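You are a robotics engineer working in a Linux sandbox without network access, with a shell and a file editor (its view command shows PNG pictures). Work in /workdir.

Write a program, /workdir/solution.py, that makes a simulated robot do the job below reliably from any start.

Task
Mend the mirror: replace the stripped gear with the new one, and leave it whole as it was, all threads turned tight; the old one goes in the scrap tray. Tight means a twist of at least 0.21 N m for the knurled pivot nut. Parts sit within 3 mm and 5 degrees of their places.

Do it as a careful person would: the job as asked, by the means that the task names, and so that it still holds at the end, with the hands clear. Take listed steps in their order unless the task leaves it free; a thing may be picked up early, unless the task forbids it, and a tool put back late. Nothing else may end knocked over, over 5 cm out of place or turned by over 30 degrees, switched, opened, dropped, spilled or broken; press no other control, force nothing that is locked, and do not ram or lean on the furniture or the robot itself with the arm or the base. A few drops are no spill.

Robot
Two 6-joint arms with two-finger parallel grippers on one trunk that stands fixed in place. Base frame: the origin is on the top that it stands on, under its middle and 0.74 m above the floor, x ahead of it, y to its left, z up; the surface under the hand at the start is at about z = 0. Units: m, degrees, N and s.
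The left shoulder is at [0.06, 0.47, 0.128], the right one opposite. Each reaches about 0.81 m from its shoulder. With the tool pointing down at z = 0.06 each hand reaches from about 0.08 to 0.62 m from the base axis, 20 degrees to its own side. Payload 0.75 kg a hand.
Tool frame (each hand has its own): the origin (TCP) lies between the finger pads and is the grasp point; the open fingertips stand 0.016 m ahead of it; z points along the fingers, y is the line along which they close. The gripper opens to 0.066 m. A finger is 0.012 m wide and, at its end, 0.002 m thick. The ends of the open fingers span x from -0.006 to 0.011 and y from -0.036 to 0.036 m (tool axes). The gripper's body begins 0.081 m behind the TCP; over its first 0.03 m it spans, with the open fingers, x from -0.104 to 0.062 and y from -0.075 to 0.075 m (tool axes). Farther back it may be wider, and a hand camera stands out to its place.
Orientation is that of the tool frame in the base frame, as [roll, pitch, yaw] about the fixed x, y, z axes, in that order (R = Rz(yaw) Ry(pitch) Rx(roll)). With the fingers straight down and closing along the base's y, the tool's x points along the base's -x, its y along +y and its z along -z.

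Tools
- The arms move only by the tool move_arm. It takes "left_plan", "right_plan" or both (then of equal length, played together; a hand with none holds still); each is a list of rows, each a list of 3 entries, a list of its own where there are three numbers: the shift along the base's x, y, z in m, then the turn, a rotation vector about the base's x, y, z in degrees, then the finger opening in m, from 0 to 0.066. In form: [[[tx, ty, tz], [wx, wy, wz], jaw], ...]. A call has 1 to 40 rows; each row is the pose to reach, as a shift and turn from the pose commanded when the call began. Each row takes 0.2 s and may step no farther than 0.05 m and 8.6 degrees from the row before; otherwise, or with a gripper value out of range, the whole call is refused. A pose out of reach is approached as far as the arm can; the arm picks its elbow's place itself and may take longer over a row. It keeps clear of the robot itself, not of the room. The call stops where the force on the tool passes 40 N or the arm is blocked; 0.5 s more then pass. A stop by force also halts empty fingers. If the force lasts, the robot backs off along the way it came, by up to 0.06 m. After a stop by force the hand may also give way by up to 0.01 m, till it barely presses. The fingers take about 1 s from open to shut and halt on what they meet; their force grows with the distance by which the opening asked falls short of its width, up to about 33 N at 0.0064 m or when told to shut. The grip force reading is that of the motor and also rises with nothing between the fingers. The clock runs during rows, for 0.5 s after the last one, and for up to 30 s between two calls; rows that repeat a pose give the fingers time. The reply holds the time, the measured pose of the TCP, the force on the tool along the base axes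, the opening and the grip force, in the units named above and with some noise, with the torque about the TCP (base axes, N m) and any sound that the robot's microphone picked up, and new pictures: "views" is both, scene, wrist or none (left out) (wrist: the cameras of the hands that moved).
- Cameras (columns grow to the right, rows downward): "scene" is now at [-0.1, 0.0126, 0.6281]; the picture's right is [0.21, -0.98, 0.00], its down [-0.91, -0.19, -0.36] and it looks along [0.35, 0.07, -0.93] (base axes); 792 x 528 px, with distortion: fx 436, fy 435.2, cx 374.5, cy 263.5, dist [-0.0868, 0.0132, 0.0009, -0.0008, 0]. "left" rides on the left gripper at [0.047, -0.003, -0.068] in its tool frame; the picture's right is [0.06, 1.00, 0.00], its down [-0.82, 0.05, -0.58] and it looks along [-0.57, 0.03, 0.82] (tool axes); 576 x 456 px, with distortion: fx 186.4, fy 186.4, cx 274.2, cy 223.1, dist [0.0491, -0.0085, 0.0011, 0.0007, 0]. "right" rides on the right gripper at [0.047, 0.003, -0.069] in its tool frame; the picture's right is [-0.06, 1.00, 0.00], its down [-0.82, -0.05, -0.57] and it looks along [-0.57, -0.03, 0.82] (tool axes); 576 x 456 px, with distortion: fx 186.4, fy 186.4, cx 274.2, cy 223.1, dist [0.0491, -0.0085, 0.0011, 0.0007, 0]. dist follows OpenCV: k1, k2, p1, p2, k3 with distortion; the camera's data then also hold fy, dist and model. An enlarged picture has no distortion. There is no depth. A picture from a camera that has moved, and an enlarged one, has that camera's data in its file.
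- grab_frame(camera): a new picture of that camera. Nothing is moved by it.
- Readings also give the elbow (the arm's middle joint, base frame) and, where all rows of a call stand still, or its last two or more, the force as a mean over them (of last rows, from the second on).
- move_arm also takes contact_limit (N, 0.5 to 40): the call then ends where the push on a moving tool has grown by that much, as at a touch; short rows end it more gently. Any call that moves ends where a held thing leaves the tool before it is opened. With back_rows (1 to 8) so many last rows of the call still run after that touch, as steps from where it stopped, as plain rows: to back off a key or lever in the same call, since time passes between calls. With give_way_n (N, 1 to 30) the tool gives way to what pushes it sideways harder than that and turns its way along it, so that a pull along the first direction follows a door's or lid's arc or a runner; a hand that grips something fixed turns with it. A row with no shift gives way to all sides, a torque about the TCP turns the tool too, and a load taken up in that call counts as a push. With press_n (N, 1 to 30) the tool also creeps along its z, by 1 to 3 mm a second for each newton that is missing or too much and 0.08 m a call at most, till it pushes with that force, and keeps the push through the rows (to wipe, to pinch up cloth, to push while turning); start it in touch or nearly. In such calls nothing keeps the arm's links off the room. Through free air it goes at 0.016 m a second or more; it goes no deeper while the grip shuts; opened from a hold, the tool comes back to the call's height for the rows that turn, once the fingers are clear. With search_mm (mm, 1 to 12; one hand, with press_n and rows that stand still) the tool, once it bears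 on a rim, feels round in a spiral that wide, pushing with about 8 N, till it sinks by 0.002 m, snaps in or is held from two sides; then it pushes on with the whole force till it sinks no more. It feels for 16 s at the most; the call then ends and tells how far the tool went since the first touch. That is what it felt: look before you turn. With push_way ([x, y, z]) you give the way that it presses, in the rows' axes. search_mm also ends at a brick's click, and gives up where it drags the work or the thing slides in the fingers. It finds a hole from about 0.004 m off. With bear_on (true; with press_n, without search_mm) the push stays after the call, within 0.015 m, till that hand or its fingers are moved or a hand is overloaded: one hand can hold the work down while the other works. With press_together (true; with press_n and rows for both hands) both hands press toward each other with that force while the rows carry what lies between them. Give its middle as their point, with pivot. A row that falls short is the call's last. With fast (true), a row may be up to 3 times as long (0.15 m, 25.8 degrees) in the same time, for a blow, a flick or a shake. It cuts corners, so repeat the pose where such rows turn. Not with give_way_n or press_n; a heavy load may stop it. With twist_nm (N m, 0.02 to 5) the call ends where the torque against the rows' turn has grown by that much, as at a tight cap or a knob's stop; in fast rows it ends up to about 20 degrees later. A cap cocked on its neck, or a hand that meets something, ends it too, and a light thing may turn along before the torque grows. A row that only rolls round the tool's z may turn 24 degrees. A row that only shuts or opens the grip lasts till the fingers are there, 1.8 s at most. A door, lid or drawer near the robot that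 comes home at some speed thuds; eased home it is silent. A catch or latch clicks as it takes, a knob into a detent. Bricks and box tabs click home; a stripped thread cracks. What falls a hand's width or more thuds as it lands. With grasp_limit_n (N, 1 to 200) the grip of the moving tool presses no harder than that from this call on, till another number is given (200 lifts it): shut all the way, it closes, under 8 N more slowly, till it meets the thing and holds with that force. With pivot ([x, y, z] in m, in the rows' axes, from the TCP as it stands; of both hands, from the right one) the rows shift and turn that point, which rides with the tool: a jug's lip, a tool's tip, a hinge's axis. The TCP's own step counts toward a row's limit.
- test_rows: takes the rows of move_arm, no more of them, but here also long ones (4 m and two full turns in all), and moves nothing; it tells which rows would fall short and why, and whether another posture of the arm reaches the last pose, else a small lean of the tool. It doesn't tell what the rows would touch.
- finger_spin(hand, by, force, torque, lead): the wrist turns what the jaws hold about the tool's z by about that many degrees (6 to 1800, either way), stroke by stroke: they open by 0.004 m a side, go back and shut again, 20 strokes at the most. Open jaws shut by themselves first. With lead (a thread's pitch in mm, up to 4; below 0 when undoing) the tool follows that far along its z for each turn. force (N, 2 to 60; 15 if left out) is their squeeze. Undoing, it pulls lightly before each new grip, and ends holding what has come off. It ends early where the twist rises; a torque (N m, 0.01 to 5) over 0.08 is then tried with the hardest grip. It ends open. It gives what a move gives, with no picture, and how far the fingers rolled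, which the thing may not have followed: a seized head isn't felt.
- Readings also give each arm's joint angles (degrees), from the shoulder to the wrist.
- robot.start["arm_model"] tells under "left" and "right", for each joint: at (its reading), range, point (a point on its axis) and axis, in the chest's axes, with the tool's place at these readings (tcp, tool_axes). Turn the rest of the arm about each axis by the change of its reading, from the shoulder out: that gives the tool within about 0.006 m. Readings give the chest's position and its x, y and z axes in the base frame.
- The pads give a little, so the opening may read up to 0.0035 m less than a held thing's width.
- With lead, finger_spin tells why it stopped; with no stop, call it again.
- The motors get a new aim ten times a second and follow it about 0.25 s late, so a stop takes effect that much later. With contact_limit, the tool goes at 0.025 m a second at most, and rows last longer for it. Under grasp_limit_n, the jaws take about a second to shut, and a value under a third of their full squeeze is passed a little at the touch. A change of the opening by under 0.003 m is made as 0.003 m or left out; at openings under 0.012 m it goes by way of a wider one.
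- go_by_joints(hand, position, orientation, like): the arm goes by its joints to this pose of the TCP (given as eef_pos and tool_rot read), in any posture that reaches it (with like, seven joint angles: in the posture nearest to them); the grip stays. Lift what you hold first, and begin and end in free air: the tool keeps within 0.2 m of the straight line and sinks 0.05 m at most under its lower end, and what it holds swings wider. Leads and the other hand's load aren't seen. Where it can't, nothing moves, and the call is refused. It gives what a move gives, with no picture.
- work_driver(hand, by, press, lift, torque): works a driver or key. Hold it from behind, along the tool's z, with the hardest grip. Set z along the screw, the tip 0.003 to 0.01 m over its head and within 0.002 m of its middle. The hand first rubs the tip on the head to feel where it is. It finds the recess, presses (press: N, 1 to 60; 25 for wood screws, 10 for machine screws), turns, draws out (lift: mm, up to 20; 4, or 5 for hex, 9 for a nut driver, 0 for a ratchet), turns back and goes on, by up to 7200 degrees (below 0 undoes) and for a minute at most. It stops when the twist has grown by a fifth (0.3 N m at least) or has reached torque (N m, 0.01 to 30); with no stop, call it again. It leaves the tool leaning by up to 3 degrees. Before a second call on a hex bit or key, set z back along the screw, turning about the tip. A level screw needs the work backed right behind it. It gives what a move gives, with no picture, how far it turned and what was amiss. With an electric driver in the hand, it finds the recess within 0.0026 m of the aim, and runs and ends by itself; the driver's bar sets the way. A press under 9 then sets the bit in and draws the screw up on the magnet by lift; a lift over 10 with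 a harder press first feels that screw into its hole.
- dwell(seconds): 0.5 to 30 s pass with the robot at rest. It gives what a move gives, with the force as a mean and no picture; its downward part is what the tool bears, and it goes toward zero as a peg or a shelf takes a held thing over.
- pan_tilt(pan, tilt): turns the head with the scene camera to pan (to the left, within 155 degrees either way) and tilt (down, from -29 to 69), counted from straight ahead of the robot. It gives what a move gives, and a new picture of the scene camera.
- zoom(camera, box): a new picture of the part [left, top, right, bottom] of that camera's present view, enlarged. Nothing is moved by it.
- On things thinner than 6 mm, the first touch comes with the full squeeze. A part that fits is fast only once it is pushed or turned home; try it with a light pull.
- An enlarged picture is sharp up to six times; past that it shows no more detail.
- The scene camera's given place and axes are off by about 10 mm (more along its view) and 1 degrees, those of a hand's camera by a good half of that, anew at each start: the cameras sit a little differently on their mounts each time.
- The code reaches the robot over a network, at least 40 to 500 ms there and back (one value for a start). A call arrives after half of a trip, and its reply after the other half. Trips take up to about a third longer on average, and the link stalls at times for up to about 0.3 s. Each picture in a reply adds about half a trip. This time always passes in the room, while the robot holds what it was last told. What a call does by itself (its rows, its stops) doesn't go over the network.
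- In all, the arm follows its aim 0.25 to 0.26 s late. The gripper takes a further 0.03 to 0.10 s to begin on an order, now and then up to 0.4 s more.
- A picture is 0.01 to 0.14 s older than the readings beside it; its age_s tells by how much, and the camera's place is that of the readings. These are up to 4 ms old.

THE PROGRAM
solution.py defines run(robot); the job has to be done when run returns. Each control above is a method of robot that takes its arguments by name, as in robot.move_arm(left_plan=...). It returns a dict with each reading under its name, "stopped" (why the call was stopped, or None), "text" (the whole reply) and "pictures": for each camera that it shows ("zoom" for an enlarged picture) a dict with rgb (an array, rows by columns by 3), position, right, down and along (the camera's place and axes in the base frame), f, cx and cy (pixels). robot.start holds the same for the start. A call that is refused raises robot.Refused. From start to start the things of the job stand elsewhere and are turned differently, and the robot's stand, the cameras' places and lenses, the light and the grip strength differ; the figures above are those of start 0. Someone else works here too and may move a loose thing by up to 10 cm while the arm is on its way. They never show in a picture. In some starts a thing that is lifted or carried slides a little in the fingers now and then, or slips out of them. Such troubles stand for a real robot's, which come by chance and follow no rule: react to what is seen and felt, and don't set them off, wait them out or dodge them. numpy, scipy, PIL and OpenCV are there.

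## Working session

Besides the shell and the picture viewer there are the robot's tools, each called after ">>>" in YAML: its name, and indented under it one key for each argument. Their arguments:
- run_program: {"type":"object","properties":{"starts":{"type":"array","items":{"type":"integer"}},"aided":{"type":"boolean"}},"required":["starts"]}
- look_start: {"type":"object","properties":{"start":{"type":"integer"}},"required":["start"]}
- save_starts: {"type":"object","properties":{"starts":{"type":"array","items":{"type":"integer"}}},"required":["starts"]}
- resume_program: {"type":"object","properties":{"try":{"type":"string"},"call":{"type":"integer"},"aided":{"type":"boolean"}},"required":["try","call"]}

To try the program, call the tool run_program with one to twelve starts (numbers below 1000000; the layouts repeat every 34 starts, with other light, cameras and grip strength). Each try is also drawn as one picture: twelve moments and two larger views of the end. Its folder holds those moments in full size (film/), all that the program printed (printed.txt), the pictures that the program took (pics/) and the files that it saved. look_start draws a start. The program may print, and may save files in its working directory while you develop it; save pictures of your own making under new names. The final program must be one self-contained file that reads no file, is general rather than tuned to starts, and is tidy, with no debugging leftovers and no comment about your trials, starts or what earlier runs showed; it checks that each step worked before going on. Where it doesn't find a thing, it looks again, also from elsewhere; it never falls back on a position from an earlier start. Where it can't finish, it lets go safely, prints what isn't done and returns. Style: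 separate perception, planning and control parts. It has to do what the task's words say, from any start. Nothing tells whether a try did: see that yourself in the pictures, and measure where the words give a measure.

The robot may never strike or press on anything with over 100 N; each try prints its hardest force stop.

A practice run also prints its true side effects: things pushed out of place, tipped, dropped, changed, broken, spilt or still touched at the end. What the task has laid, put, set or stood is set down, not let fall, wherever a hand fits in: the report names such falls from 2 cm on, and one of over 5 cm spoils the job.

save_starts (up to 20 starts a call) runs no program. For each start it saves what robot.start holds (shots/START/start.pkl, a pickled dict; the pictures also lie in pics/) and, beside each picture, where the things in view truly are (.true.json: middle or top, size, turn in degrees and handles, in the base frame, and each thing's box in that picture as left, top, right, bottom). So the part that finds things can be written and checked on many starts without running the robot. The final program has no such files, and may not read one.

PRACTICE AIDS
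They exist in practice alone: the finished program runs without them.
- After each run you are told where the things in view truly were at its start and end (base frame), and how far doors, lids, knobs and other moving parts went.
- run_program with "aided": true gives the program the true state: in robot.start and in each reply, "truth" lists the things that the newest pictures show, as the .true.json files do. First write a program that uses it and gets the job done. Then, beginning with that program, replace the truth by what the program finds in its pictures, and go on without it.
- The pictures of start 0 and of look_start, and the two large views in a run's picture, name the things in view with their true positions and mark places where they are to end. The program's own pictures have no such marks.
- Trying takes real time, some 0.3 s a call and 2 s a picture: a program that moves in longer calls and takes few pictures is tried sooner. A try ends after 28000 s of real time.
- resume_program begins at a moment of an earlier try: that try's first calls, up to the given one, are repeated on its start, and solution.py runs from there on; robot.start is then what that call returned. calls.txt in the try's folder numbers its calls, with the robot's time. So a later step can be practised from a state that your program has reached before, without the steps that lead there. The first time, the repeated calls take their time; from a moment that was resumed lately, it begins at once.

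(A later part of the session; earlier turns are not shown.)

```bash
cd /workdir && cat src/e1_arm.py src/e2_hand.py
```

```text
# ======================================================================================
# Control
# ======================================================================================

class Link:
    """The robot's controls, with the newest readings and the sounds that came back from them."""

    def __init__(self, robot):
        self.robot = robot
        self.readings = dict(robot.start)
        self.sounds = ""

    def call(self, control, **arguments):
        try:
            reply = getattr(self.robot, control)(**arguments)
        except self.robot.Refused as refusal:
            raise Trouble(f"{control} was refused: {refusal}") from refusal
        self.readings.update(reply)
        self.sounds += str(reply.get("heard") or "")
        return reply


class Arm:
    """One arm with its gripper and camera. Poses and joint angles here are the true ones.

    The motors read each joint off by an offset, which pictures of the mirror reveal. Each
    joint also rests off its aim by a sag, and trails it by its friction while it moves.
    """

    FRICTION = np.array([0.15, 0.60, 0.38, 0.16, 0.18, 0.13]) * DEG
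    STILL = np.array([0.03, 0.05, 0.04, 0.06, 0.05, 0.15]) * DEG
    MOST_ROWS = 40

    def __init__(self, link, name):
        self.link, self.name = link, name
        self.chain = Kinematics(1 if name == "left" else -1)
        self.aim, self.anchored = self.read_pose, False
        self.jaw = WIDE_OPEN
        self.offsets = np.zeros(6)
        self.sag = np.zeros(6)
        self.lens = Shot(link.call("grab_frame", camera=name)["pictures"][name])
        self.given_mount = inverse(self.read_pose) @ self.lens.frame
        self.mount = self.given_mount

    # ---- Readings

    def reading(self, what):
        return np.array(self.link.readings[f"{self.name}_{what}"], float)

    @property
    def read_pose(self):
        axes = Rotation.from_euler("xyz", self.reading("tool_rot"), degrees=True).as_matrix()
        return pose(self.reading("eef_pos"), axes)

    @property
    def joints(self):
        return self.chain.joints(self.read_pose) + self.offsets

    @property
    def pose(self):
        return self.chain.tool(self.joints)

    @property
    def gap(self):
        return float(self.reading("finger_gap"))

    @property
    def push(self):
        """The upward force on the tool; the joints' friction adds a few newtons to it."""
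        return float(self.reading("contact_force")[2])

    @property
    def twist(self):
        """The torque on the tool about the vertical; it is above zero against tightening a nut."""
        return float(self.reading("ft_torque")[2])

    # ---- Pictures

    def look(self, points=None):
        """A shot from the hand's camera: the whole view, or enlarged around some points."""
        if points is None:
            picture = self.link.call("grab_frame", camera=self.name)["pictures"][self.name]
        else:
            self.lens.frame = self.pose @ self.mount
            picture = self.link.call("zoom", camera=self.name, box=zoom_box(self.lens, points))["pictures"]["zoom"]
        shot = Shot(picture, self.pose @ self.mount)
        mask_fingers(shot, self.pose, self.gap)
        return shot

    def see_fingers(self):
        """Where the fingers truly are in the supposed tool frame, from shots at two openings."""
        shots, gaps = [], []
        for gap in (0.028, WIDE_OPEN):
            self.set_jaw(gap)
            shot = self.look(place(self.pose, grid([-0.022, 0.016], [-0.04, 0.04], [-0.005, TIP_AHEAD])))
            shot.frame, shot.free[:] = self.given_mount, True
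            shots.append(shot)
            gaps.append(self.gap)
        return find_fingers(shots, gaps)

    def calibrate_camera(self):
        """Find how the camera sits on the hand; where the fingers show badly, try another background."""
        fits = [self.see_fingers()]
        for angle in np.array([45, -90, 135]) * DEG:
            if fits[-1].support > 0.85:
                break
            self.roll_by(angle)
            fits.append(self.see_fingers())
        best = max(fits, key=lambda fit: fit.support)
        note("fingers", self.name, [round(f.support, 2) for f in fits])
        if best.support < 0.6:
            raise Trouble(f"the {self.name} camera does not show the fingers")
        self.mount = inverse(best.frame) @ self.given_mount

    # ---- Motion

    def plan_for(self, aims):
        """The rows that lead through aims given as read poses."""
        steps = [difference(aim, self.aim) for aim in aims]
        return {f"{self.name}_plan": [[step[3:].tolist(), (step[:3] / DEG).tolist(), self.jaw] for step in steps]}

    def send(self, aims, **options):
        """Play aims given as read poses; returns why the robot stopped, if it did."""
        for first in range(0, len(aims), self.MOST_ROWS):
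            batch = aims[first:first + self.MOST_ROWS]
            reply = self.link.call("move_arm", **self.plan_for(batch), **options)
            stopped = reply["stopped"] or reply.get(f"{self.name} hand out of reach, approached as far as the arm can")
            self.aim = self.read_pose if stopped else batch[-1]
            if stopped:
                self.anchored = False
                return stopped
        return None

    def can_follow(self, path):
        """Ask the robot whether it would follow a path of joint angles to its end."""
        aims = [self.aim_for(path[index]) for index in np.linspace(0, len(path) - 1, self.MOST_ROWS).astype(int)]
        return f"{self.name} hand would fall short" not in self.link.call("test_rows", **self.plan_for(aims))

    def aim_for(self, joints, moving=0):
        reach = np.hypot(*(self.chain.links(joints)[1] - self.chain.shoulder)[:2])
        weight = np.array([0, -2.1 * reach, -0.45, 0, 0, 0]) * DEG
        return self.chain.tool(joints - self.offsets + weight + self.sag + moving * self.FRICTION)

    def anchor(self):
        """Command the present pose outright, since rows count from a command that is not read back."""
        aim = self.aim_for(self.joints)
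        angles = Rotation.from_matrix(aim[:3, :3]).as_euler("xyz", degrees=True)
        with suppress(Trouble):
            self.link.call("go_by_joints", hand=self.name, position=aim[:3, 3].tolist(),
                           orientation=angles.tolist(), like=self.reading("joint angles").tolist())
            self.aim, self.anchored = aim, True

    def follow(self, path, pace=0.035, free=True, **options):
        """Move along a path of joint angles, at most pace metres a row.

        In free air, what the joints then miss corrects their sag. Against something it is the push.
        """
        rows = paced(self.chain, path, pace)
        aims, moving, turned_at = [], np.zeros(6), rows[0].copy()
        for joints in rows[1:]:
            gone = abs(joints - turned_at) > self.STILL
            moving = np.where(gone, np.sign(joints - turned_at), moving)
            turned_at = np.where(gone, joints, turned_at)
            aims.append(self.aim_for(joints, moving))
        if free:
            aims += [aims[-1], self.aim_for(rows[-1])]
        stopped = self.send(aims, **options)
        if free and not stopped:
            self.sag += np.clip(0.5 * (rows[-1] - self.joints) * abs(moving), -0.3 * DEG, 0.3 * DEG)
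        return stopped

    def line_to(self, goal, pace=0.02, **options):
        return self.follow(straight_path(self.chain, self.pose, goal), pace, **options)

    def settle(self, goal, within=0.0006, tries=5):
        """Correct the pose until it is this near the goal sideways, and nearly so in height."""
        for _ in range(tries):
            miss = difference(goal, self.pose)
            if length(miss[3:5]) < within and abs(miss[5]) < 2 * within and length(miss[:3]) < 12 * within:
                return True
            if self.line_to(goal):
                break
        return False

    def roll_by(self, angle):
        """Turn about the tool's own axis, clockwise as seen from the wrist."""
        shares = np.linspace(0, 1, 2 + int(abs(angle) / (22 * DEG)))[1:]
        self.send([self.aim @ upright([0, 0, 0], share * angle) for share in shares])

    def roll_to(self, roll):
        """Turn about the tool's own axis to this angle of the last joint."""
        self.roll_by(roll - self.offsets[5] - self.chain.joints(self.aim)[5])

    def set_jaw(self, opening, **options):
        self.jaw = float(np.clip(opening, 0.0, WIDE_OPEN))
        return self.send([self.aim], **options)


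class Hand(Arm):
    """An arm at work on the bench. grip is the pose of its load in the tool's frame."""

    FULL_GRIP = 200
    TOUCH, FIRM = 9.0, 16.0

    def __init__(self, link, name, bench):
        super().__init__(link, name)
        self.bench, self.partner = bench, None
        self.load, self.grip = None, None
        self.resting, self.calibrated = False, False
        self.balked = []

    @property
    def shape(self):
        return hand_points(self.jaw) if self.load is None else loaded_shape(self.load, self.grip, self.gap)

    @property
    def hulls(self):
        """Sets of points that enclose the arm's links, the hand and its load."""
        elbow, wrist, tool = self.chain.links(self.joints)
        spine = [self.chain.shoulder, elbow, wrist, place(tool, [0, 0, -0.12])]
        return [rounded(ends, 0.06) for ends in zip(spine, spine[1:])] + [rounded(place(tool, self.shape), 0.012)]

    # ---- Moving

    def send(self, aims, **options):
        stopped = super().send(aims, **options)
        if self.load is not None and (not self.spans(self.load, self.grip) or "left the tool" in (stopped or "")):
            part = self.load
            self.bench.lose(part)
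            self.bench.last_seen[part] = self.let_go()
            raise Trouble(f"the {part.name} slipped from the fingers")
        return stopped

    def way_to(self, goal):
        """A load is carried low; an empty hand stays over any part that may have been moved."""
        return route(self.chain, self.pose, goal, self.shape, self.bench.obstacles(), 0.07 if self.load else 0.13)

    def travel(self, goal, to_rest=False):
        """Go to a pose by a clear way, once the other arm is out of the way."""
        if not to_rest:
            self.partner.rest()
        if not self.anchored:
            self.anchor()
        self.resting = False
        stopped = self.follow(self.way_to(goal))
        if stopped:
            raise Trouble(f"the {self.name} arm was stopped: {stopped}")
        self.resting = to_rest

    def first_in_reach(self, choices, least_room, approach=0.09):
        """The first of these tool poses that has room, and that the robot will go to beside its own body."""
        for choice in [choice for choice in choices if choice.room > least_room][:15]:
            above = lifted(self.chain, choice.tool, choice.tool[2, 3] + approach)
            descent = straight_path(self.chain, above, raised(choice.tool, -0.004))
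            with suppress(Trouble):
                way = self.way_to(above)
                if clearances(self.chain, descent, self.shape, ROBOT_BODY).min() >= AMPLE_ROOM:
                    return choice.tool
                self.partner.rest()
                if self.can_follow(np.vstack([way, descent])):
                    return choice.tool
        return None

    def room_at(self, tool, part):
        """The room that the arm has at a grasp of a part, with the fingers open or shut on it."""
        shape = hand_points(part.opening, 2 * part.radius)
        return clearances(self.chain, [self.chain.joints(tool)], shape, self.bench.obstacles(part))[0]

    def balk(self, grasp):
        self.balked.append(grasp)
        raise Trouble(f"the {self.name} hand is held up on its way to a part")

    def was_balked_at(self, grasp):
        steps = [difference(grasp, other) for other in self.balked]
        return any(length(step[:3]) < 7 * DEG and length(step[3:]) < 0.012 for step in steps)

    def approach(self, goal, grasp, pace=0.008):
        """Go straight to a pose on the way to a grasp."""
        if self.line_to(goal, pace):
            self.balk(grasp)

    def approach_by_feel(self, grasp):
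        """Go down to a grasp in a tight place; a touch near the end is as far as the hand goes."""
        self.settle(raised(grasp, self.pose[2, 3] - grasp[2, 3]), 0.0008, 2)
        if self.feel_down(grasp) > 0.006:
            self.balk(grasp)
        self.relax()

    def go_to_view(self, position, heading):
        self.jaw = WIDE_OPEN
        self.travel(plan_view(self.chain, position, heading, self.shape, self.bench.obstacles()))

    def rest(self):
        if not self.resting:
            self.travel(hanging(self.chain.shoulder + [0.2, 0.0, 0.14], np.pi), to_rest=True)

    def rise(self, height, pace=0.012):
        self.line_to(lifted(self.chain, self.pose, self.pose[2, 3] + height), pace)

    def lower_to(self, goal):
        """Aim down at a pose; returns how far above it the tool stays."""
        self.line_to(goal, 0.006, free=False)
        return self.pose[2, 3] - goal[2, 3]

    def feel_down(self, goal, hardness=TOUCH):
        """Go down toward a pose in short steps until something bears the tool; returns the height left.

        Bearing shows as a rise of the push, and of the height by which the soft arm trails its aim.
        """
        left, strains = self.pose[2, 3] - goal[2, 3], [6.0]
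        for aim in np.linspace(left, 0.0, 2 + int(max(0.0, left) / 0.0026))[1:]:
            lag = self.lower_to(raised(goal, aim))
            strain = self.push + 1500 * lag
            note("feel", round(1e3 * aim, 1), round(1e3 * lag, 1), self.push, quiet=True)
            if strain > np.median(strains) + hardness:
                break
            strains.append(strain)
        return self.pose[2, 3] - goal[2, 3]

    def relax(self):
        """Stop pushing."""
        self.send([self.aim_for(self.joints)])

    def steady_twist(self, readings=4):
        twists = []
        for _ in range(readings):
            self.link.call("dwell", seconds=0.5)
            twists.append(self.twist)
        return float(np.mean(twists))

    # ---- Holding

    def spans(self, part, grip):
        return -0.0055 < self.gap - (COVER_WALL if part.is_pinched(grip) else 2 * part.radius) < 0.0012

    def close_on(self, part, frame, force=FULL_GRIP):
        """Shut the fingers on a part that stands at this pose."""
        self.set_jaw(0.0, grasp_limit_n=force)
        grip = inverse(self.pose) @ frame
        if not self.spans(part, grip):
            self.set_jaw(part.opening)
            raise Trouble(f"the fingers missed the {part.name}")
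        if not part.is_pinched(grip):
            grip[1, 3] -= place(grip, part.middle)[1]
        self.load, self.grip = part, grip

    def let_go(self, opening=None):
        """Open the fingers; returns the pose at which the load stays."""
        part, frame = self.load, self.pose @ self.grip
        self.load = None
        self.set_jaw(opening or part.opening)
        return frame

    # ---- Seeing

    def look(self, points=None, past_load=False):
        shot = super().look(points)
        if past_load and self.load is not None:
            shot.mask_out(place(self.pose @ self.grip, self.load.points))
        return shot

    def see(self, frame, half_width, height):
        """An enlarged shot of the space over a pose."""
        return self.look(place(frame, space_over(half_width, height)), past_load=True)

    def see_load(self):
        """Measure how the load sits in the fingers; returns whether it could be made out."""
        part = self.load
        shot = self.look(place(self.pose @ self.grip, 1.2 * part.points)).within(self.pose)
        fit = fit_held(shot, part, self.grip)
        note("load", part.name, fit, self.grip)
        if fit.support > 0.5:
            self.grip = fit.frame
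        return fit.support > 0.5

    def level_by(self, seen, known, doubt):
        """Work out the joints' offsets from a thing as just seen, whose pose is known but for some doubt."""
        read, in_tool = self.joints - self.offsets, inverse(self.pose) @ seen

        def misses(offsets):
            frame = self.chain.tool(read + offsets) @ in_tool
            return np.r_[difference(frame, known) / doubt, offsets / (1.2 * DEG)]

        self.offsets = least_squares(misses, self.offsets).x
        note("offsets", np.degrees(self.offsets).round(1).tolist())
        return self.pose @ in_tool
```

```bash
cd /workdir && cat src/f1_lookout.py src/f2_porter.py
```

```text
# ======================================================================================
# The job
# ======================================================================================

class Lookout:
    """Keeps what is known of the bench up to date, with the head's camera and the hands' cameras."""

    TILT = 69
    # How far, in turn and shift, a hand's view of the mirror may differ from what was known of it.
    FROM_OVERVIEW = np.array([0.1 * DEG, 0.1 * DEG, 1.2 * DEG, 0.01, 0.01, 0.0005])
    FROM_OTHER_HAND = np.array([0.4 * DEG, 0.4 * DEG, 0.8 * DEG, 0.002, 0.002, 0.002])

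    def __init__(self, link, bench, hands):
        self.link, self.bench, self.hands = link, bench, hands
        self.head_shift = np.zeros(3)

    def head_shot(self, picture):
        return Shot(picture, shifted(Shot.given_frame(picture), self.head_shift))

    def overview(self, pan=0, tilt=TILT):
        shot = self.head_shot(self.link.call("pan_tilt", pan=pan, tilt=tilt)["pictures"]["scene"])
        for hand in self.hands:
            shot.mask_out(*hand.hulls)
        return shot

    def survey(self):
        """Find the mirror and what stands round it. The mirror's height corrects that of the head's camera."""
        bench = self.bench
        for pan, tilt in ((0, self.TILT), (30, 62), (-30, 62), (0, 50)):
            shot = self.overview(pan, tilt)
            mirror = spot_mirror(shot, bench.mounted)
            if mirror is not None:
                bench.mirror, self.head_shift = levelled(mirror), -mirror[2, 3] * UP
                shot.frame = shifted(shot.frame, self.head_shift)
                board = spot_board(shot, bench.mirror)
                bench.clutter = [] if board is None else [solid.moved(board) for solid in BOARD]
                bench.edge = spot_table_edge(shot, bench.mirror, bench.obstacles())
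                self.look_round(shot)
                return
        raise Trouble("the mirror is not to be seen")

    def look_round(self, shot=None):
        """See afresh where the table is bare and where the tray stands."""
        bench, shot = self.bench, shot or self.overview()
        self.note_tray(shot)
        bench.note_table(spot_bare_table(shot, bench.obstacles()))

    def note_tray(self, shot):
        tray = spot_tray(shot, self.bench.mirror)
        if tray is not None:
            self.bench.tray = tray
        return tray is not None

    def see_mirror(self, hand, known, at_post):
        """The mirror's pose as a hand's camera sees it, from over the post or from beside the head."""
        position = place(known, 0.28 * UP) if at_post else plan_side_view(hand.chain, known)
        outward = -known[:3, 0] if at_post else position - known[:3, 3]
        doubt = [0.012, 0.012, 0.005] if at_post else [0.008, 0.008, 0.003]
        for rise, least_support in ((0.0, 0.65), (0.05, 0.6), (-0.03, 0.5)):
            hand.go_to_view(position + rise * UP, np.arctan2(outward[1], outward[0]))
            shot = hand.look(place(known, grid([-0.135, 0.12], [-0.08, 0.08], [0.0, 0.11])))
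            fit = find_mirror_from_hand(shot, known, self.bench.mounted, doubt)
            note("find mirror", hand.name, fit, known)
            if fit.support > least_support:
                return fit.frame
        raise Trouble(f"the {hand.name} camera does not find the mirror")

    def calibrate(self, hand, at_post):
        """Learn from a view of the mirror how the arm's readings are off."""
        bench, known = self.bench, levelled(self.bench.mirror)
        if hand.calibrated:
            return
        seen = self.see_mirror(hand, known, at_post)
        seen = hand.level_by(seen, known, self.FROM_OVERVIEW if at_post else self.FROM_OTHER_HAND)
        if at_post:
            bench.mirror = seen
            self.sight_post(hand)
            bench.mirror = hand.level_by(bench.mirror, known, self.FROM_OVERVIEW)
            shift = (bench.mirror - known)[:3, 3] * [1, 1, 0]
            self.head_shift += shift
            bench.clutter = [solid.moved(pose(shift)) for solid in bench.clutter]
        hand.calibrated = True

    def view_drive(self, hand, covered):
        """Go over the drive; returns a shot of it and the plate."""
        mirror = self.bench.mirror
        hand.travel(mirror @ hanging([0.016, 0, 0.21] if covered else [0, 0, 0.18], np.pi))
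        return hand.look(place(mirror, grid([-0.10, 0.10], [-0.065, 0.065], [0.01, 0.09])), past_load=True)

    def sight_post(self, hand):
        """Go over the post and refine the mirror's pose from there; returns the shots, the closest last."""
        bench = self.bench
        shots = [self.view_drive(hand, COVER in bench.mounted)]
        if COVER not in bench.mounted:
            shots.append(hand.see(raised(bench.mirror, 0.07), 0.028, 0.075))
        fit = fit_mirror(shots, bench.mirror, bench.mounted)
        note("sight post", "", fit, bench.mirror)
        if fit.support < 0.4:
            raise Trouble("the hand's camera has lost the mirror")
        bench.mirror = fit.frame
        return shots

    def search_mirror(self, hand, part):
        """Look for a fallen part on the drive and on the plate; returns whether it is there."""
        bench, hand.jaw = self.bench, part.opening
        if part is COVER:
            frame = find_loose_cover(self.view_drive(hand, covered=True), bench.mirror)
        else:
            shots = self.sight_post(hand)
            if COVER not in bench.mounted and height_on_post(shots[-1], bench.mirror, part):
                bench.mounted.append(part)
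                return True
            frame = find_on_plate(shots[0], bench.mirror, part)
        if frame is not None:
            bench.find(part, frame)
        return frame is not None

    def view_from_hand(self, hand, place_, heading, height):
        hand.go_to_view(np.r_[place_[:2], height], heading)
        return hand.look(), hand.look

    def view_from_head(self):
        shot = self.overview()
        self.look_round(shot)
        return shot, lambda points: self.head_shot(
            self.link.call("zoom", camera="scene", box=zoom_box(shot, points))["pictures"]["zoom"])

    def views(self, last_seen):
        """Wide shots of the table, each with the means to enlarge a part of it."""
        hands = sorted((hand for hand in self.hands if hand.load is None), key=lambda hand: hand.resting)
        if last_seen is not None and hands:
            self.calibrate(hands[0], at_post=False)
            yield self.view_from_hand(hands[0], last_seen[:3, 3], heading_of(hands[0].pose), 0.26)
        yield self.view_from_head()
        for hand in hands:
            self.calibrate(hand, at_post=False)
            side = np.sign(hand.chain.shoulder[1])
            for x, y, heading in ((0.30, 0.08, 90), (0.30, 0.30, 90), (0.03, 0.24, 180), (0.20, 0.20, 0)):
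                yield self.view_from_hand(hand, np.array([x, side * y, 0]), side * heading * DEG, 0.30)

    def search_table(self, part):
        """Look for a part where it was last seen, and then all over the table; returns whether it is there."""
        bench, last_seen = self.bench, self.bench.last_seen.get(part)
        below = [] if last_seen is None else [place(last_seen, part.middle)]
        for shot, enlarge in self.views(last_seen):
            for spot in map(bench.spot_under, spot_likely_places(shot, part, bench.obstacles())[:5] + below):
                close = enlarge(spot + space_over(part.body.half[0] + 0.03, part.height))
                frame = recognise(close, part, spot, 0.025)
                if frame is not None:
                    bench.find(part, bench.standing(part, frame))
                    return True
            below = []
        return False

    def view_end_of_cover(self, hand):
        """Look at a cover that lies on its side from beyond one end, to see which end is the open one."""
        cover = self.bench.lying[COVER]
        middle = place(cover, COVER.middle)
        outward = cover[:3, 2] * np.sign(cover[:3, 2] @ (hand.chain.shoulder + [0.2, 0, 0] - middle) + 1e-9)
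        hand.go_to_view(middle + 0.1 * outward + 0.15 * UP, np.arctan2(outward[1], outward[0]))
        if is_reversed(hand.see(cover, COVER.body.half[0] + 0.02, COVER.height), cover):
            self.bench.find(COVER, cover @ COVER.flip)


class Porter:
    """Moves parts about on the table."""

    def __init__(self, bench, lookout):
        self.bench, self.lookout = bench, lookout

    def set_down(self, hand, tool):
        """Stand the load where it is at this pose of the tool, and draw the hand away."""
        part = hand.load
        hand.line_to(raised(tool, 0.022))
        hand.settle(raised(tool, 0.012), 0.002, 1)
        height = hand.feel_down(raised(tool, -0.024)) - 0.024
        note("rest", part.name, height)
        if not -0.018 < height < 0.010:
            self.bench.shunned.append(tool[:3, 3] * [1, 1, 0])
            raise Trouble(f"the {part.name} found no flat place to stand on")
        hand.relax()
        self.bench.lying[part] = self.bench.standing(part, hand.let_go(part.parting))
        hand.rise(part.height + 0.015)

    def choose_parking(self, hand, taker, leans, or_anywhere):
        """The tool's pose at which to let go of the load; a spot that the arm cannot get to is shunned."""
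        bench, part = self.bench, hand.load
        plan = partial(plan_parking, bench, hand.chain, part, hand.grip)
        for _ in range(4):
            choice = plan(taker and taker.chain, leans)
            if choice.room < GOOD_ROOM and or_anywhere:
                choice = plan()
            elif choice.room < GOOD_ROOM and part is OLD_GEAR and taker and COVER in bench.mounted:
                on_cover = plan_handover_on_cover(bench, hand.chain, part, hand.grip, taker.chain)
                choice = max(choice, on_cover, key=lambda option: option.room)
            if choice.room <= LEAST_ROOM:
                break
            if hand.first_in_reach([choice], LEAST_ROOM, 0.04) is not None:
                return choice.tool
            bench.shunned.append(choice.tool[:3, 3] * [1, 1, 0])
        raise Trouble(f"there is no room on the table for the {part.name}")

    def park(self, hand, taker=None, leans=UPRIGHT_ONLY, or_anywhere=False):
        """Stand the load on bare table, where this hand or another can take it again."""
        self.lookout.look_round()
        tool = self.choose_parking(hand, taker, leans, or_anywhere)
        frame = tool @ hand.grip
        hand.travel(raised(tool, 0.04))
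        hand.see_load()
        self.set_down(hand, frame @ inverse(hand.grip))

    def choose_grasp(self, part, ways):
        """The first of these ways, each a hand, its leans and the room wanted, to give a grasp of a part."""
        bench = self.bench
        for hand, leans, least_room in ways:
            hand.jaw = part.opening
            grasps = plan_grasps(hand.chain, part, bench.lying[part], bench.obstacles(part), leans)
            tool = hand.first_in_reach([grasp for grasp in grasps if not hand.was_balked_at(grasp.tool)], least_room)
            if tool is not None:
                return hand, leans, tool
        bench.lose(part)
        raise Trouble(f"no hand can get at the {part.name}")

    def aim_at(self, hand, part, tool, within):
        """Look at a part that the hand is on its way to; returns the tool's pose for it as it lies now."""
        bench, known = self.bench, self.bench.lying[part]
        fit = find_part(hand.see(known, part.body.half[0] + within, part.height), part, known, within)
        note("find", part.name, fit, known)
        if fit.support < 0.58 * part.likeness:
            bench.lose(part)
            raise Trouble(f"the {part.name} is not where it was")
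        bench.lying[part], change = fit.frame, difference(fit.frame, known)
        if is_upright(known) and part is not COVER:
            tool = shifted(tool, change[3:])
        elif length(change[:3]) < 30 * DEG:
            tool = fit.frame @ inverse(known) @ tool
        else:
            raise Trouble(f"the {part.name} lies another way round")
        if hand.room_at(tool, part) < 0.001:
            raise Trouble(f"the hand has no room at the {part.name}")
        return tool

    def pick_up(self, hand, part, tool):
        """Take a part from where it lies, looking at it twice on the way down to a pose of the tool."""
        bench, back = self.bench, run_up(part, self.bench.lying[part], tool)
        self.lookout.calibrate(hand, at_post=False)
        hand.jaw = part.opening
        hand.travel(lifted(hand.chain, tool @ back, tool[2, 3] + 0.09))
        for within in (0.025, 0.008):
            tool = self.aim_at(hand, part, tool, within)
            bottom, top = part.heights(bench.lying[part])
            hand.approach(raised(tool @ back, top + TIP_AHEAD + 0.012 - (tool @ back)[2, 3]), tool, 0.02)
        if back[2, 3]:
            hand.approach(tool @ back, tool)
        if hand.room_at(tool, part) < FAIR_ROOM and not back[2, 3]:
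            hand.approach_by_feel(tool)
        else:
            hand.approach(tool, tool)
            hand.settle(tool, 0.0008, 2)
        frame = bench.lying[part]
        bench.lose(part)
        hand.close_on(part, frame if part is COVER or frame[:3, 2] @ tool[:3, 2] < 0 else frame @ part.flip)
        hand.rise(POST_TOP + 0.02 - bottom if bench.over_drive(frame) and bottom < POST_TOP else 0.025)
        hand.see_load()

    def take(self, hand, part, leans, enough_room=FAIR_ROOM):
        """Pick a part up in the way wanted, or else in any way; returns the hand that has it, and whether as wanted."""
        ways = [(hand, leans, enough_room)]
        for room in (FAIR_ROOM, LEAST_ROOM, 0.001):
            ways += [(hand, leans, room), (hand, ANY_LEAN, room), (hand.partner, ANY_LEAN, room)]
        carrier, its_leans, tool = self.choose_grasp(part, ways)
        self.pick_up(carrier, part, tool)
        return carrier, carrier is hand and its_leans is leans

    def fetch(self, hand, part, leans=UPRIGHT_ONLY):
        """Get a part into this hand. Where it cannot be taken as it lies, things are first moved or turned over."""
        bench = self.bench
        if hand.partner.load is not None:
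            self.park(hand.partner, hand, leans)
        blocker = find_blocker(bench, hand.chain, part)
        if blocker is not None:
            self.park(self.take(hand, blocker, ANY_LEAN)[0], hand)
        if part is COVER and plumb_axis(bench.lying[part])[0] != 2:
            self.lookout.view_end_of_cover(hand)
        for enough_room in (FAIR_ROOM, *[LEAST_ROOM] * 4):
            frame = bench.lying[part]
            carrier, as_wanted = self.take(hand, part, leans, enough_room)
            if as_wanted:
                return
            if is_upright(frame):
                bench.shunned.append(frame[:3, 3])
            self.park(carrier, hand, leans)
        raise Trouble(f"the {part.name} cannot be got into the {hand.name} hand")

    def tool_over_tray(self, hand):
        tool = hand.first_in_reach(plan_scrapping(self.bench, hand.chain, hand.load, hand.grip), 0.001)
        if tool is None:
            raise Trouble("there is no room for the hand over the tray")
        return tool

    def lay_in_tray(self, hand):
        """Lay the load in the tray, which is looked at again from right above, and see that it lies there."""
        bench, part = self.bench, hand.load
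        self.lookout.look_round()
        for _ in range(4):
            if bench.tray is None:
                break
            expected, tool = bench.tray, self.tool_over_tray(hand)
            hand.travel(lifted(hand.chain, tool, 0.12))
            if not self.lookout.note_tray(hand.look(past_load=True)):
                bench.tray = None
                hand.rest()
                self.lookout.look_round()
            elif length((bench.tray - expected)[:3, 3]) < 0.025:
                hand.see_load()
                tool = self.tool_over_tray(hand)
                hand.travel(raised(tool, 0.05))
                self.set_down(hand, tool)
                return self.check_in_tray(hand, part)
        raise Trouble("the scrap tray is not to be found")

    def check_in_tray(self, hand, part):
        bench = self.bench
        hand.rise(0.07)
        self.lookout.note_tray(hand.look())
        bench.lose(part)
        guess = bench.last_seen[part]
        fit = find_part(hand.see(guess, part.radius + 0.025, part.height), part, guess, 0.025)
        note("in tray", fit, guess)
        if fit.support < 0.58 * part.likeness or not bench.in_tray(fit.frame):
            raise Trouble(f"the {part.name} is not to be seen in the tray")
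```

```bash
cd /workdir && cat src/f3_fitter.py src/g_repair.py
```

```text
class Fitter:
    """Works at the post with one hand."""

    PITCH = 0.00175
    NUT_FREE = 0.127
    NUT_OPENING = 0.042
    LIGHT_GRIP = 18
    AIMED_TWIST, LEAST_TWIST = 0.30, 0.235
    HOPS = [np.zeros(3)] + [about_z(angle) @ [0.002, 0, 0] for angle in np.array([0, 180, 60, 240, 120, 300]) * DEG]

    def __init__(self, hand, bench, lookout):
        self.hand, self.bench, self.lookout = hand, bench, lookout

    def frame_at(self, part, height):
        """A part's pose at a height on the post."""
        return self.bench.mirror @ raised(part.mounted, height - part.seat)

    @property
    def load_height(self):
        return (inverse(self.bench.mirror) @ self.hand.pose @ self.hand.grip)[2, 3]

    def sight(self, part):
        """Look down on the post with open fingers; returns the height at which the part shows on it, or None."""
        self.hand.jaw = part.opening
        return height_on_post(self.lookout.sight_post(self.hand)[-1], self.bench.mirror, part)

    # ---- Taking parts off

    def take_off(self, part):
        hand, bench = self.hand, self.bench
        height = self.sight(part) or part.seat
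        frame = self.frame_at(part, height)
        tool = frame @ tool_on(part, np.pi)
        hand.line_to(raised(tool, part.height - part.grip_height + 0.006), 0.015)
        hand.line_to(tool, 0.01)
        hand.settle(tool, 0.0008, 2)
        try:
            hand.close_on(part, frame)
        except Trouble:
            bench.lose(part)
            raise
        if part is NUT:
            self.unscrew(height, may_be_loose=NUT in bench.last_seen or height > NUT.seat)
        hand.rise(POST_TOP + 0.014 - self.load_height, 0.008)
        if self.load_height < POST_TOP:
            raise Trouble(f"the {part.name} sticks on the post")
        bench.mounted.remove(part)
        hand.see_load()

    def regrip_nut(self, roll, height, force):
        """Let go of the nut, turn the hand to a roll angle, and take the nut again."""
        hand, frame = self.hand, self.frame_at(NUT, height)
        if hand.load is not None:
            hand.let_go(self.NUT_OPENING)
        hand.roll_to(roll)
        hand.settle(frame @ tool_on(NUT, heading_of(inverse(frame) @ hand.pose)), 0.0008, 2)
        hand.close_on(NUT, frame, force)

    def nut_comes_up(self):
        """Whether the held nut follows a light pull."""
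        hand, start = self.hand, self.hand.pose
        hand.line_to(raised(start, 0.006), 0.003, free=False)
        risen = hand.pose[2, 3] - start[2, 3]
        note("pull", risen, hand.push)
        if risen < 0.0035:
            hand.relax()
        return risen >= 0.0035

    def unscrew(self, height, may_be_loose):
        """Turn the held nut back, stroke by stroke, until it can be lifted."""
        hand = self.hand
        if may_be_loose and self.nut_comes_up():
            return
        low, high = plan_strokes(hand.chain, hand.pose, self.bench.obstacles(NUT))
        for _ in range(int(12 * 2 * np.pi / (high - low))):
            self.regrip_nut(high, height, hand.FULL_GRIP)
            hand.roll_to(low)
            if hand.twist > -0.22:
                height = min(self.NUT_FREE, height + (high - low) / (2 * np.pi) * self.PITCH)
            hand.grip = inverse(hand.pose) @ self.frame_at(NUT, height)
            note("stroke", height, hand.twist, quiet=True)
            if (may_be_loose or height > self.NUT_FREE - 0.002) and self.nut_comes_up():
                return
        raise Trouble("the nut does not come off")

    # ---- Putting parts on

    def tool_for(self, height):
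        """The tool's pose that has its load on the post at a height."""
        part, held = self.hand.load, inverse(self.hand.grip)
        heading = 0.0 if part is COVER else np.pi - heading_of(held)
        return self.frame_at(part, height) @ upright([0, 0, 0], heading) @ held

    def holds_squarely(self):
        """Whether the load sits in the fingers well enough to be put on."""
        part, held = self.hand.load, inverse(self.hand.grip)
        miss = difference(held, tool_on(part, heading_of(held)))
        slack = 1.0 if part is NUT else 2.0
        note("square", miss)
        centred = length(miss[3:5]) < 0.002 * slack and -0.0025 < miss[5] < 0.003 * slack
        return centred and tilt_of(held) < 4 * DEG * slack

    def bring_over_post(self):
        hand = self.hand
        if self.holds_squarely():
            hand.travel(self.tool_for(POST_TOP + 0.014))
            hand.see_load()
        if not self.holds_squarely():
            raise Trouble(f"the {hand.load.name} sits askew in the fingers")

    def feed_down(self, start, end):
        """Lower the load over the post to a height, trying to the sides where it is held up."""
        hand, height = self.hand, start
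        for hop in self.HOPS:
            above = shifted(self.tool_for(height), hop)
            hand.line_to(above, 0.012)
            hand.settle(above, 0.0005, 4)
            hand.feel_down(shifted(self.tool_for(end - 0.010), hop), hand.FIRM)
            note("fed", round(1e3 * (self.load_height - end), 1), hand.push, difference(hand.pose, self.tool_for(self.load_height)))
            if self.load_height < end + 0.0035:
                return
            height = self.load_height + 0.004
        raise Trouble(f"the {hand.load.name} does not go down the post")

    def put_on(self, part):
        hand, heard = self.hand, len(self.hand.link.sounds)
        if part is NUT:
            self.feed_down(POST_TOP + 0.004, self.NUT_FREE)
            self.screw_on()
        else:
            self.feed_down(0.078 if part is COVER else POST_TOP + 0.004, part.seat)
            hand.relax()
            self.bench.mounted.append(part)
        hand.let_go()
        self.withdraw(part)
        if self.sight(part) != part.seat:
            raise Trouble(f"the {part.name} is not down on its seat")
        if part is COVER and "snap" not in hand.link.sounds[heard:]:
            self.press_cover()

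    def withdraw(self, part):
        """Draw the open fingers up along the post, clear of a part on it."""
        hand = self.hand
        clear = self.frame_at(part, max(POST_TOP, part.seat + part.height) + 0.012)
        hand.line_to(clear @ tool_on(NUT, heading_of(inverse(clear) @ hand.pose)), 0.015)

    def screw_on(self):
        """Start the nut under a light push, run it down with a light grip, and tighten it.

        On the seated nut the light grip slips: the twist rises, or the hand strays from the post.
        """
        hand = self.hand
        low, high = plan_strokes(hand.chain, hand.pose, self.bench.obstacles())
        hand.roll_to(high)
        self.bench.mounted.append(NUT)
        height, idle = self.NUT_FREE, [0.04] * 3
        hand.relax()
        while height > NUT.seat - 3 * self.PITCH:
            self.regrip_nut(low, max(height, NUT.seat), self.LIGHT_GRIP)
            centred = hand.pose
            steps = 1 if height > NUT.seat + 2 * self.PITCH else int(np.ceil((high - low) / (44 * DEG)))
            for _ in range(steps):
                hand.roll_by((high - low) / steps)
                height -= (high - low) / steps / (2 * np.pi) * self.PITCH
                note("run", height, hand.twist, length((hand.pose - centred)[:2, 3]))
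                if hand.twist > np.median(idle) + 0.09 or length((hand.pose - centred)[:2, 3]) > 0.003:
                    if self.tighten(low, max(height, NUT.seat), np.median(idle)):
                        return
                    break
                idle.append(hand.twist)
        raise Trouble("the nut does not get tight")

    def tighten(self, roll, height, idle):
        """Turn the nut on in small steps with the full grip; returns whether it took the twist that makes it tight."""
        hand, peak, held = self.hand, 0.0, 0.0
        self.regrip_nut(roll, height, hand.FULL_GRIP)
        for step in range(16):
            hand.roll_by(2 * DEG)
            peak = max(peak, hand.twist - idle)
            if hand.twist - idle > self.LEAST_TWIST:
                held = max(held, hand.steady_twist() - idle)
            note("tighten", hand.twist - idle, held, float(idle))
            if held > self.AIMED_TWIST or (step > 2 and peak < 0.1):
                break
        return held > self.LEAST_TWIST

    def press_cover(self):
        """Press on the cover with the fingertips until it snaps home."""
        hand, heard = self.hand, len(self.hand.link.sounds)
        hand.jaw = 0.016
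        for along in (0.004, 0.028, -0.020):
            top = self.frame_at(COVER, COVER.seat) @ hanging([along, 0, COVER.height + TIP_AHEAD], np.pi)
            hand.line_to(raised(top, 0.008))
            for depth in np.arange(0.0, 0.024, 0.002):
                hand.lower_to(raised(top, -depth))
                if "snap" in hand.link.sounds[heard:] or hand.push > 32:
                    break
            note("pressed", float(depth), hand.push)
            hand.line_to(raised(top, 0.008), 0.006)
            if "snap" in hand.link.sounds[heard:] and self.sight(COVER) == COVER.seat:
                return
        raise Trouble("the cover does not snap home")


class Repair:
    """The steps of the repair. Each picks up from wherever a failed attempt has left things."""

    ATTEMPTS = 8

    def __init__(self, robot):
        self.link, self.bench = Link(robot), Bench()
        self.hands = [Hand(self.link, name, self.bench) for name in ("left", "right")]
        self.hands[0].partner, self.hands[1].partner = self.hands[::-1]
        self.lookout = Lookout(self.link, self.bench, self.hands)
        self.porter = Porter(self.bench, self.lookout)
        self.fitter = None

    def steps(self):
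        yield "look over the bench", self.get_ready
        for part in (COVER, NUT, SPRING, RING, OLD_GEAR):
            yield f"take off the {part.name}", partial(self.remove, part)
        for part in (NEW_GEAR, RING, SPRING, NUT, COVER):
            yield f"put on the {part.name}", partial(self.install, part)
        yield "lay the stripped gear in the scrap tray", self.scrap
        yield "clear the hands", self.stand_clear

    def get_ready(self):
        if self.fitter is None:
            for hand in self.hands:
                hand.calibrate_camera()
            self.lookout.survey()
            hand = min(self.hands, key=lambda hand: place(inverse(self.bench.mirror), hand.chain.shoulder)[0])
            self.fitter = Fitter(hand, self.bench, self.lookout)
        self.lookout.calibrate(self.fitter.hand, at_post=True)
        if not self.lookout.search_table(NEW_GEAR):
            raise Trouble("the new gear is not to be found")

    def locate(self, part):
        """Make sure that a part's whereabouts are known; one that fell may have come down on the mirror."""
        bench = self.bench
        if part in bench.mounted or part in bench.lying or any(hand.load is part for hand in self.hands):
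            return
        searches = [partial(self.lookout.search_mirror, self.fitter.hand), self.lookout.search_table]
        off_post = (bench.last_seen[part] - bench.mirror)[:3, 3]
        if length(off_post[:2]) > 0.06 + 0.6 * off_post[2]:
            searches.reverse()
        if not any(search(part) for search in searches):
            raise Trouble(f"the {part.name} is not to be found")

    def remove(self, part):
        hand, bench = self.fitter.hand, self.bench
        self.locate(part)
        if part in bench.mounted:
            self.fitter.take_off(part)
        elif part in bench.lying and bench.over_drive(bench.lying[part]):
            self.porter.fetch(hand, part, ANY_LEAN)
        if hand.load is part:
            self.porter.park(hand, self.scrapper if part is OLD_GEAR else None, ANY_LEAN, or_anywhere=True)

    @property
    def scrapper(self):
        """The hand on the tray's side."""
        if self.bench.tray is None:
            return self.fitter.hand.partner
        return min(self.hands, key=lambda hand: length(hand.chain.shoulder - self.bench.tray[:3, 3]))

    def scrap(self):
        hand = self.scrapper
        self.locate(OLD_GEAR)
        if OLD_GEAR in self.bench.lying and self.bench.in_tray(self.bench.lying[OLD_GEAR]):
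            return
        if hand.load is None:
            self.porter.fetch(hand, OLD_GEAR, ANY_LEAN)
        self.porter.lay_in_tray(hand)

    def install(self, part):
        hand, bench = self.fitter.hand, self.bench
        if hand.load is not None and not (hand.load is part and self.fitter.holds_squarely()):
            self.porter.park(hand, hand)
        for other in (COVER, part):
            self.locate(other)
        if part in bench.mounted:
            self.fitter.take_off(part)
        if hand.load is None:
            self.porter.fetch(hand, part)
        self.fitter.bring_over_post()
        self.fitter.put_on(part)

    def stand_clear(self):
        for hand in self.hands:
            hand.rest()

    def back_off(self):
        """Draw the hands straight up from whatever they were at; a part that is on the post stays there."""
        for hand in self.hands:
            if not hand.resting:
                hand.anchor()
                if hand.load in self.bench.mounted:
                    hand.let_go()
                over_post = length((hand.pose - self.bench.mirror)[:2, 3]) < 0.05
                hand.rise(max(0.0, (0.22 if over_post else 0.12) - hand.pose[2, 3]))

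    def attempt(self, step):
        for attempts_left in reversed(range(self.ATTEMPTS)):
            try:
                if attempts_left < self.ATTEMPTS - 1 and self.bench.mirror is not None:
                    self.back_off()
                return step()
            except Trouble as trouble:
                note("TROUBLE", trouble)
                if not attempts_left:
                    raise

    def give_up(self):
        """Set down what the hands hold, and take them out of the way."""
        if self.bench.mirror is None:
            return
        with suppress(Trouble):
            self.back_off()
        for hand in self.hands:
            with suppress(Trouble):
                if hand.load is not None:
                    self.porter.park(hand)
                hand.rest()

    def carry_out(self):
        steps = list(self.steps())
        for index, (name, step) in enumerate(steps):
            mark(self, name, index)
            try:
                self.attempt(step)
            except Trouble as trouble:
                self.give_up()
                print(f"Stopped: {trouble}. Not done: {'; '.join(name for name, _ in steps[index:])}.")
                return
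        print("The mirror is mended, and the stripped gear lies in the scrap tray.")


def run(robot):
    Repair(robot).carry_out()
```

```bash
cd /workdir && cat dev/show.py; for r in 034_start29 034_start63 034_start62; do echo == $r; grep -nE "TROUBLE|find new|find stripped|STEP|==" runs/$r/notes.txt | head -50 | cut -c1-200; done; ls runs/034_start29
```

```text
from ld import *
run=sys.argv[1]; LOG,NOTE=pickle.load(open(f'/workdir/runs/{run}/log.pkl','rb')); base=int(sys.argv[2]); rng=[tuple(map(int,a.split('-'))) for a in sys.argv[3:]]
aim={}; 
for i,(c,a,r,p) in enumerate(LOG):
    n=i+1+base
    if c!='move_arm' and c not in('finger_spin','dwell'): continue
    h='left' if 'left_plan' in a or a.get('hand')=='left' else 'right'
    if any(lo<=n<=hi for lo,hi in rng):
        rows=a.get(h+'_plan',[[[0]*3,[0]*3,0]]); last=rows[-1]
        print(n,'t%.1f'%r['clock'],len(rows),'d',(np.array(last[0])*1e3).round(1),np.round(last[1],1),'p',(np.array(r[h+'_eef_pos'])*1e3).round(1),'F',r[h+'_contact_force'],'T',r[h+'_ft_torque'][2],'g',r[h+'_finger_gap'],r[h+'_gripper_force'],'roll',r[h+'_joint angles'][-1],{k:v for k,v in a.items() if 'plan' not in k} or '',(r['stopped'] or '')[:40])
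== 034_start29
1:== look over the bench call 2 t 0.0
16:== take off the drive cover call 25 t 32.2
29:== take off the pivot nut call 45 t 62.9
54:== take off the pivot spring call 114 t 172.9
65:== take off the thrust ring call 135 t 202.6
77:== take off the stripped gear call 156 t 232.8
88:== put on the new gear call 176 t 268.8
89:[179] find new gear 0.83/144 [0.  0.  0.3] deg [ 9.2  7.3 -0.5] mm
91:[180] TROUBLE the left hand is held up on its way to a part
92:[185] find new gear 0.73/144 [ 0.  -0.  14.9] deg [ 0.2 -0.2  0.2] mm
94:[186] TROUBLE the left hand is held up on its way to a part
97:[190] TROUBLE no hand can get at the new gear
103:[199] TROUBLE no hand can get at the new gear
109:[208] TROUBLE no hand can get at the new gear
115:[217] TROUBLE no hand can get at the new gear
121:[226] TROUBLE no hand can get at the new gear
127:[235] TROUBLE no hand can get at the new gear
== 034_start63
1:== look over the bench call 2 t 0.0
16:== take off the drive cover call 25 t 34.6
29:== take off the pivot nut call 45 t 65.1
53:== take off the pivot spring call 112 t 179.4
64:== take off the thrust ring call 133 t 205.2
70:[145] TROUBLE the thrust ring slipped from the fingers
72:== take off the stripped gear call 150 t 230.7
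84:== put on the new gear call 171 t 268.9
89:[178] find new gear 0.90/144 [-0.  -0.   0.2] deg [6.1 0.5 0.8] mm
90:[180] find new gear 0.94/144 [ 0. -0. 15.] deg [ 0.2 -0.5  1.2] mm
98:[190] TROUBLE the left hand is held up on its way to a part
101:[197] find new gear 0.89/144 [-0.   0.   0.1] deg [ 0.1  0.6 -1.5] mm
103:[198] TROUBLE the left hand is held up on its way to a part
106:[205] find new gear 0.96/144 [ 0.  -0.  -0.1] deg [-0.3 -0.  -0.3] mm
107:[207] find new gear 0.97/144 [-0.  -0.   0.2] deg [ 0.2 -0.5  0.5] mm
121:[222] TROUBLE the new gear sits askew in the fingers
130:[238] find new gear 0.97/144 [ 0.  -0.  -0.1] deg [-0.8  0.3  1.4] mm
131:[240] find new gear 0.99/144 [-0.  -0.   0.1] deg [0.8 0.3 0.6] mm
167:== put on the thrust ring call 284 t 385.2
169:[286] TROUBLE the thrust ring is not where it was
176:[302] TROUBLE the thrust ring slipped from the fingers
221:== put on the pivot spring call 370 t 485.6
249:== put on the pivot nut call 408 t 525.2
285:== put on the drive cover call 501 t 665.2
305:== lay the stripped gear in the scrap tray call 528 t 703.4
306:[531] find stripped gear 0.73/144 [-0.   0.  -0.1] deg [-1.   1.1  0.7] mm
307:[533] find stripped gear 0.79/144 [0.  0.  0.1] deg [ 0.3 -0.6  0.7] mm
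320:[557] find stripped gear 0.78/144 [ 0.  -0.  -1.7] deg [-8.4 -3.8 -1.6] mm
321:[559] find stripped gear 0.79/144 [ 0.  -0.   0.1] deg [-0.4 -0.1 -0.9] mm
331:[572] TROUBLE the fingers missed the stripped gear
338:[585] find stripped gear 0.66/144 [-0. -0. -0.] deg [ 0.3 -0.   1.1] mm
339:[587] find stripped gear 0.78/144 [-0.   0.   0.1] deg [ 0.2 -0.6  0.2] mm
350:[609] find stripped gear 0.76/144 [-0.  -0.  -1.6] deg [-8.9 -3.4 -1.2] mm
351:[611] find stripped gear 0.80/144 [0. 0. 0.] deg [-0.3 -0.3 -1. ] mm
372:== clear the hands call 644 t 887.5
== 034_start62
1:== look over the bench call 2 t 0.0
15:== take off the drive cover call 20 t 30.6
29:== take off the pivot nut call 43 t 65.6
54:== take off the pivot spring call 115 t 189.4
65:== take off the thrust ring call 138 t 222.7
78:== take off the stripped gear call 160 t 255.1
91:== put on the new gear call 182 t 291.4
92:[182] TROUBLE no hand can get at the new gear
94:[190] find new gear 0.93/144 [-0.  -0.   0.1] deg [ 0.3 -2.4  2.4] mm
95:[192] find new gear 0.94/144 [ 0.   0.  -0.2] deg [ 0.9 -0.8  0.1] mm
116:[224] find new gear 0.96/144 [-0.   0.  14.4] deg [-1.4  0.6 -1. ] mm
117:[226] find new gear 0.97/144 [-0.  -0.   0.1] deg [ 0.6 -0.4  0.7] mm
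152:== put on the thrust ring call 268 t 407.9
158:[279] TROUBLE the thrust ring sits askew in the fingers
202:== put on the pivot spring call 341 t 503.6
231:== put on the pivot nut call 381 t 558.7
268:== put on the drive cover call 481 t 720.5
290:== lay the stripped gear in the scrap tray call 515 t 768.7
293:[520] find stripped gear 0.74/144 [-0.   0.   0.3] deg [-8.4 -7.6 -0.4] mm
294:[522] find stripped gear 0.83/144 [ 0. -0.  0.] deg [ 0.2 -0.1  0.2] mm
307:== clear the hands call 547 t 832.3
calls.txt
film
film.png
log.pkl
notes.txt
pics
printed.txt
solution.py
states.pkl
```

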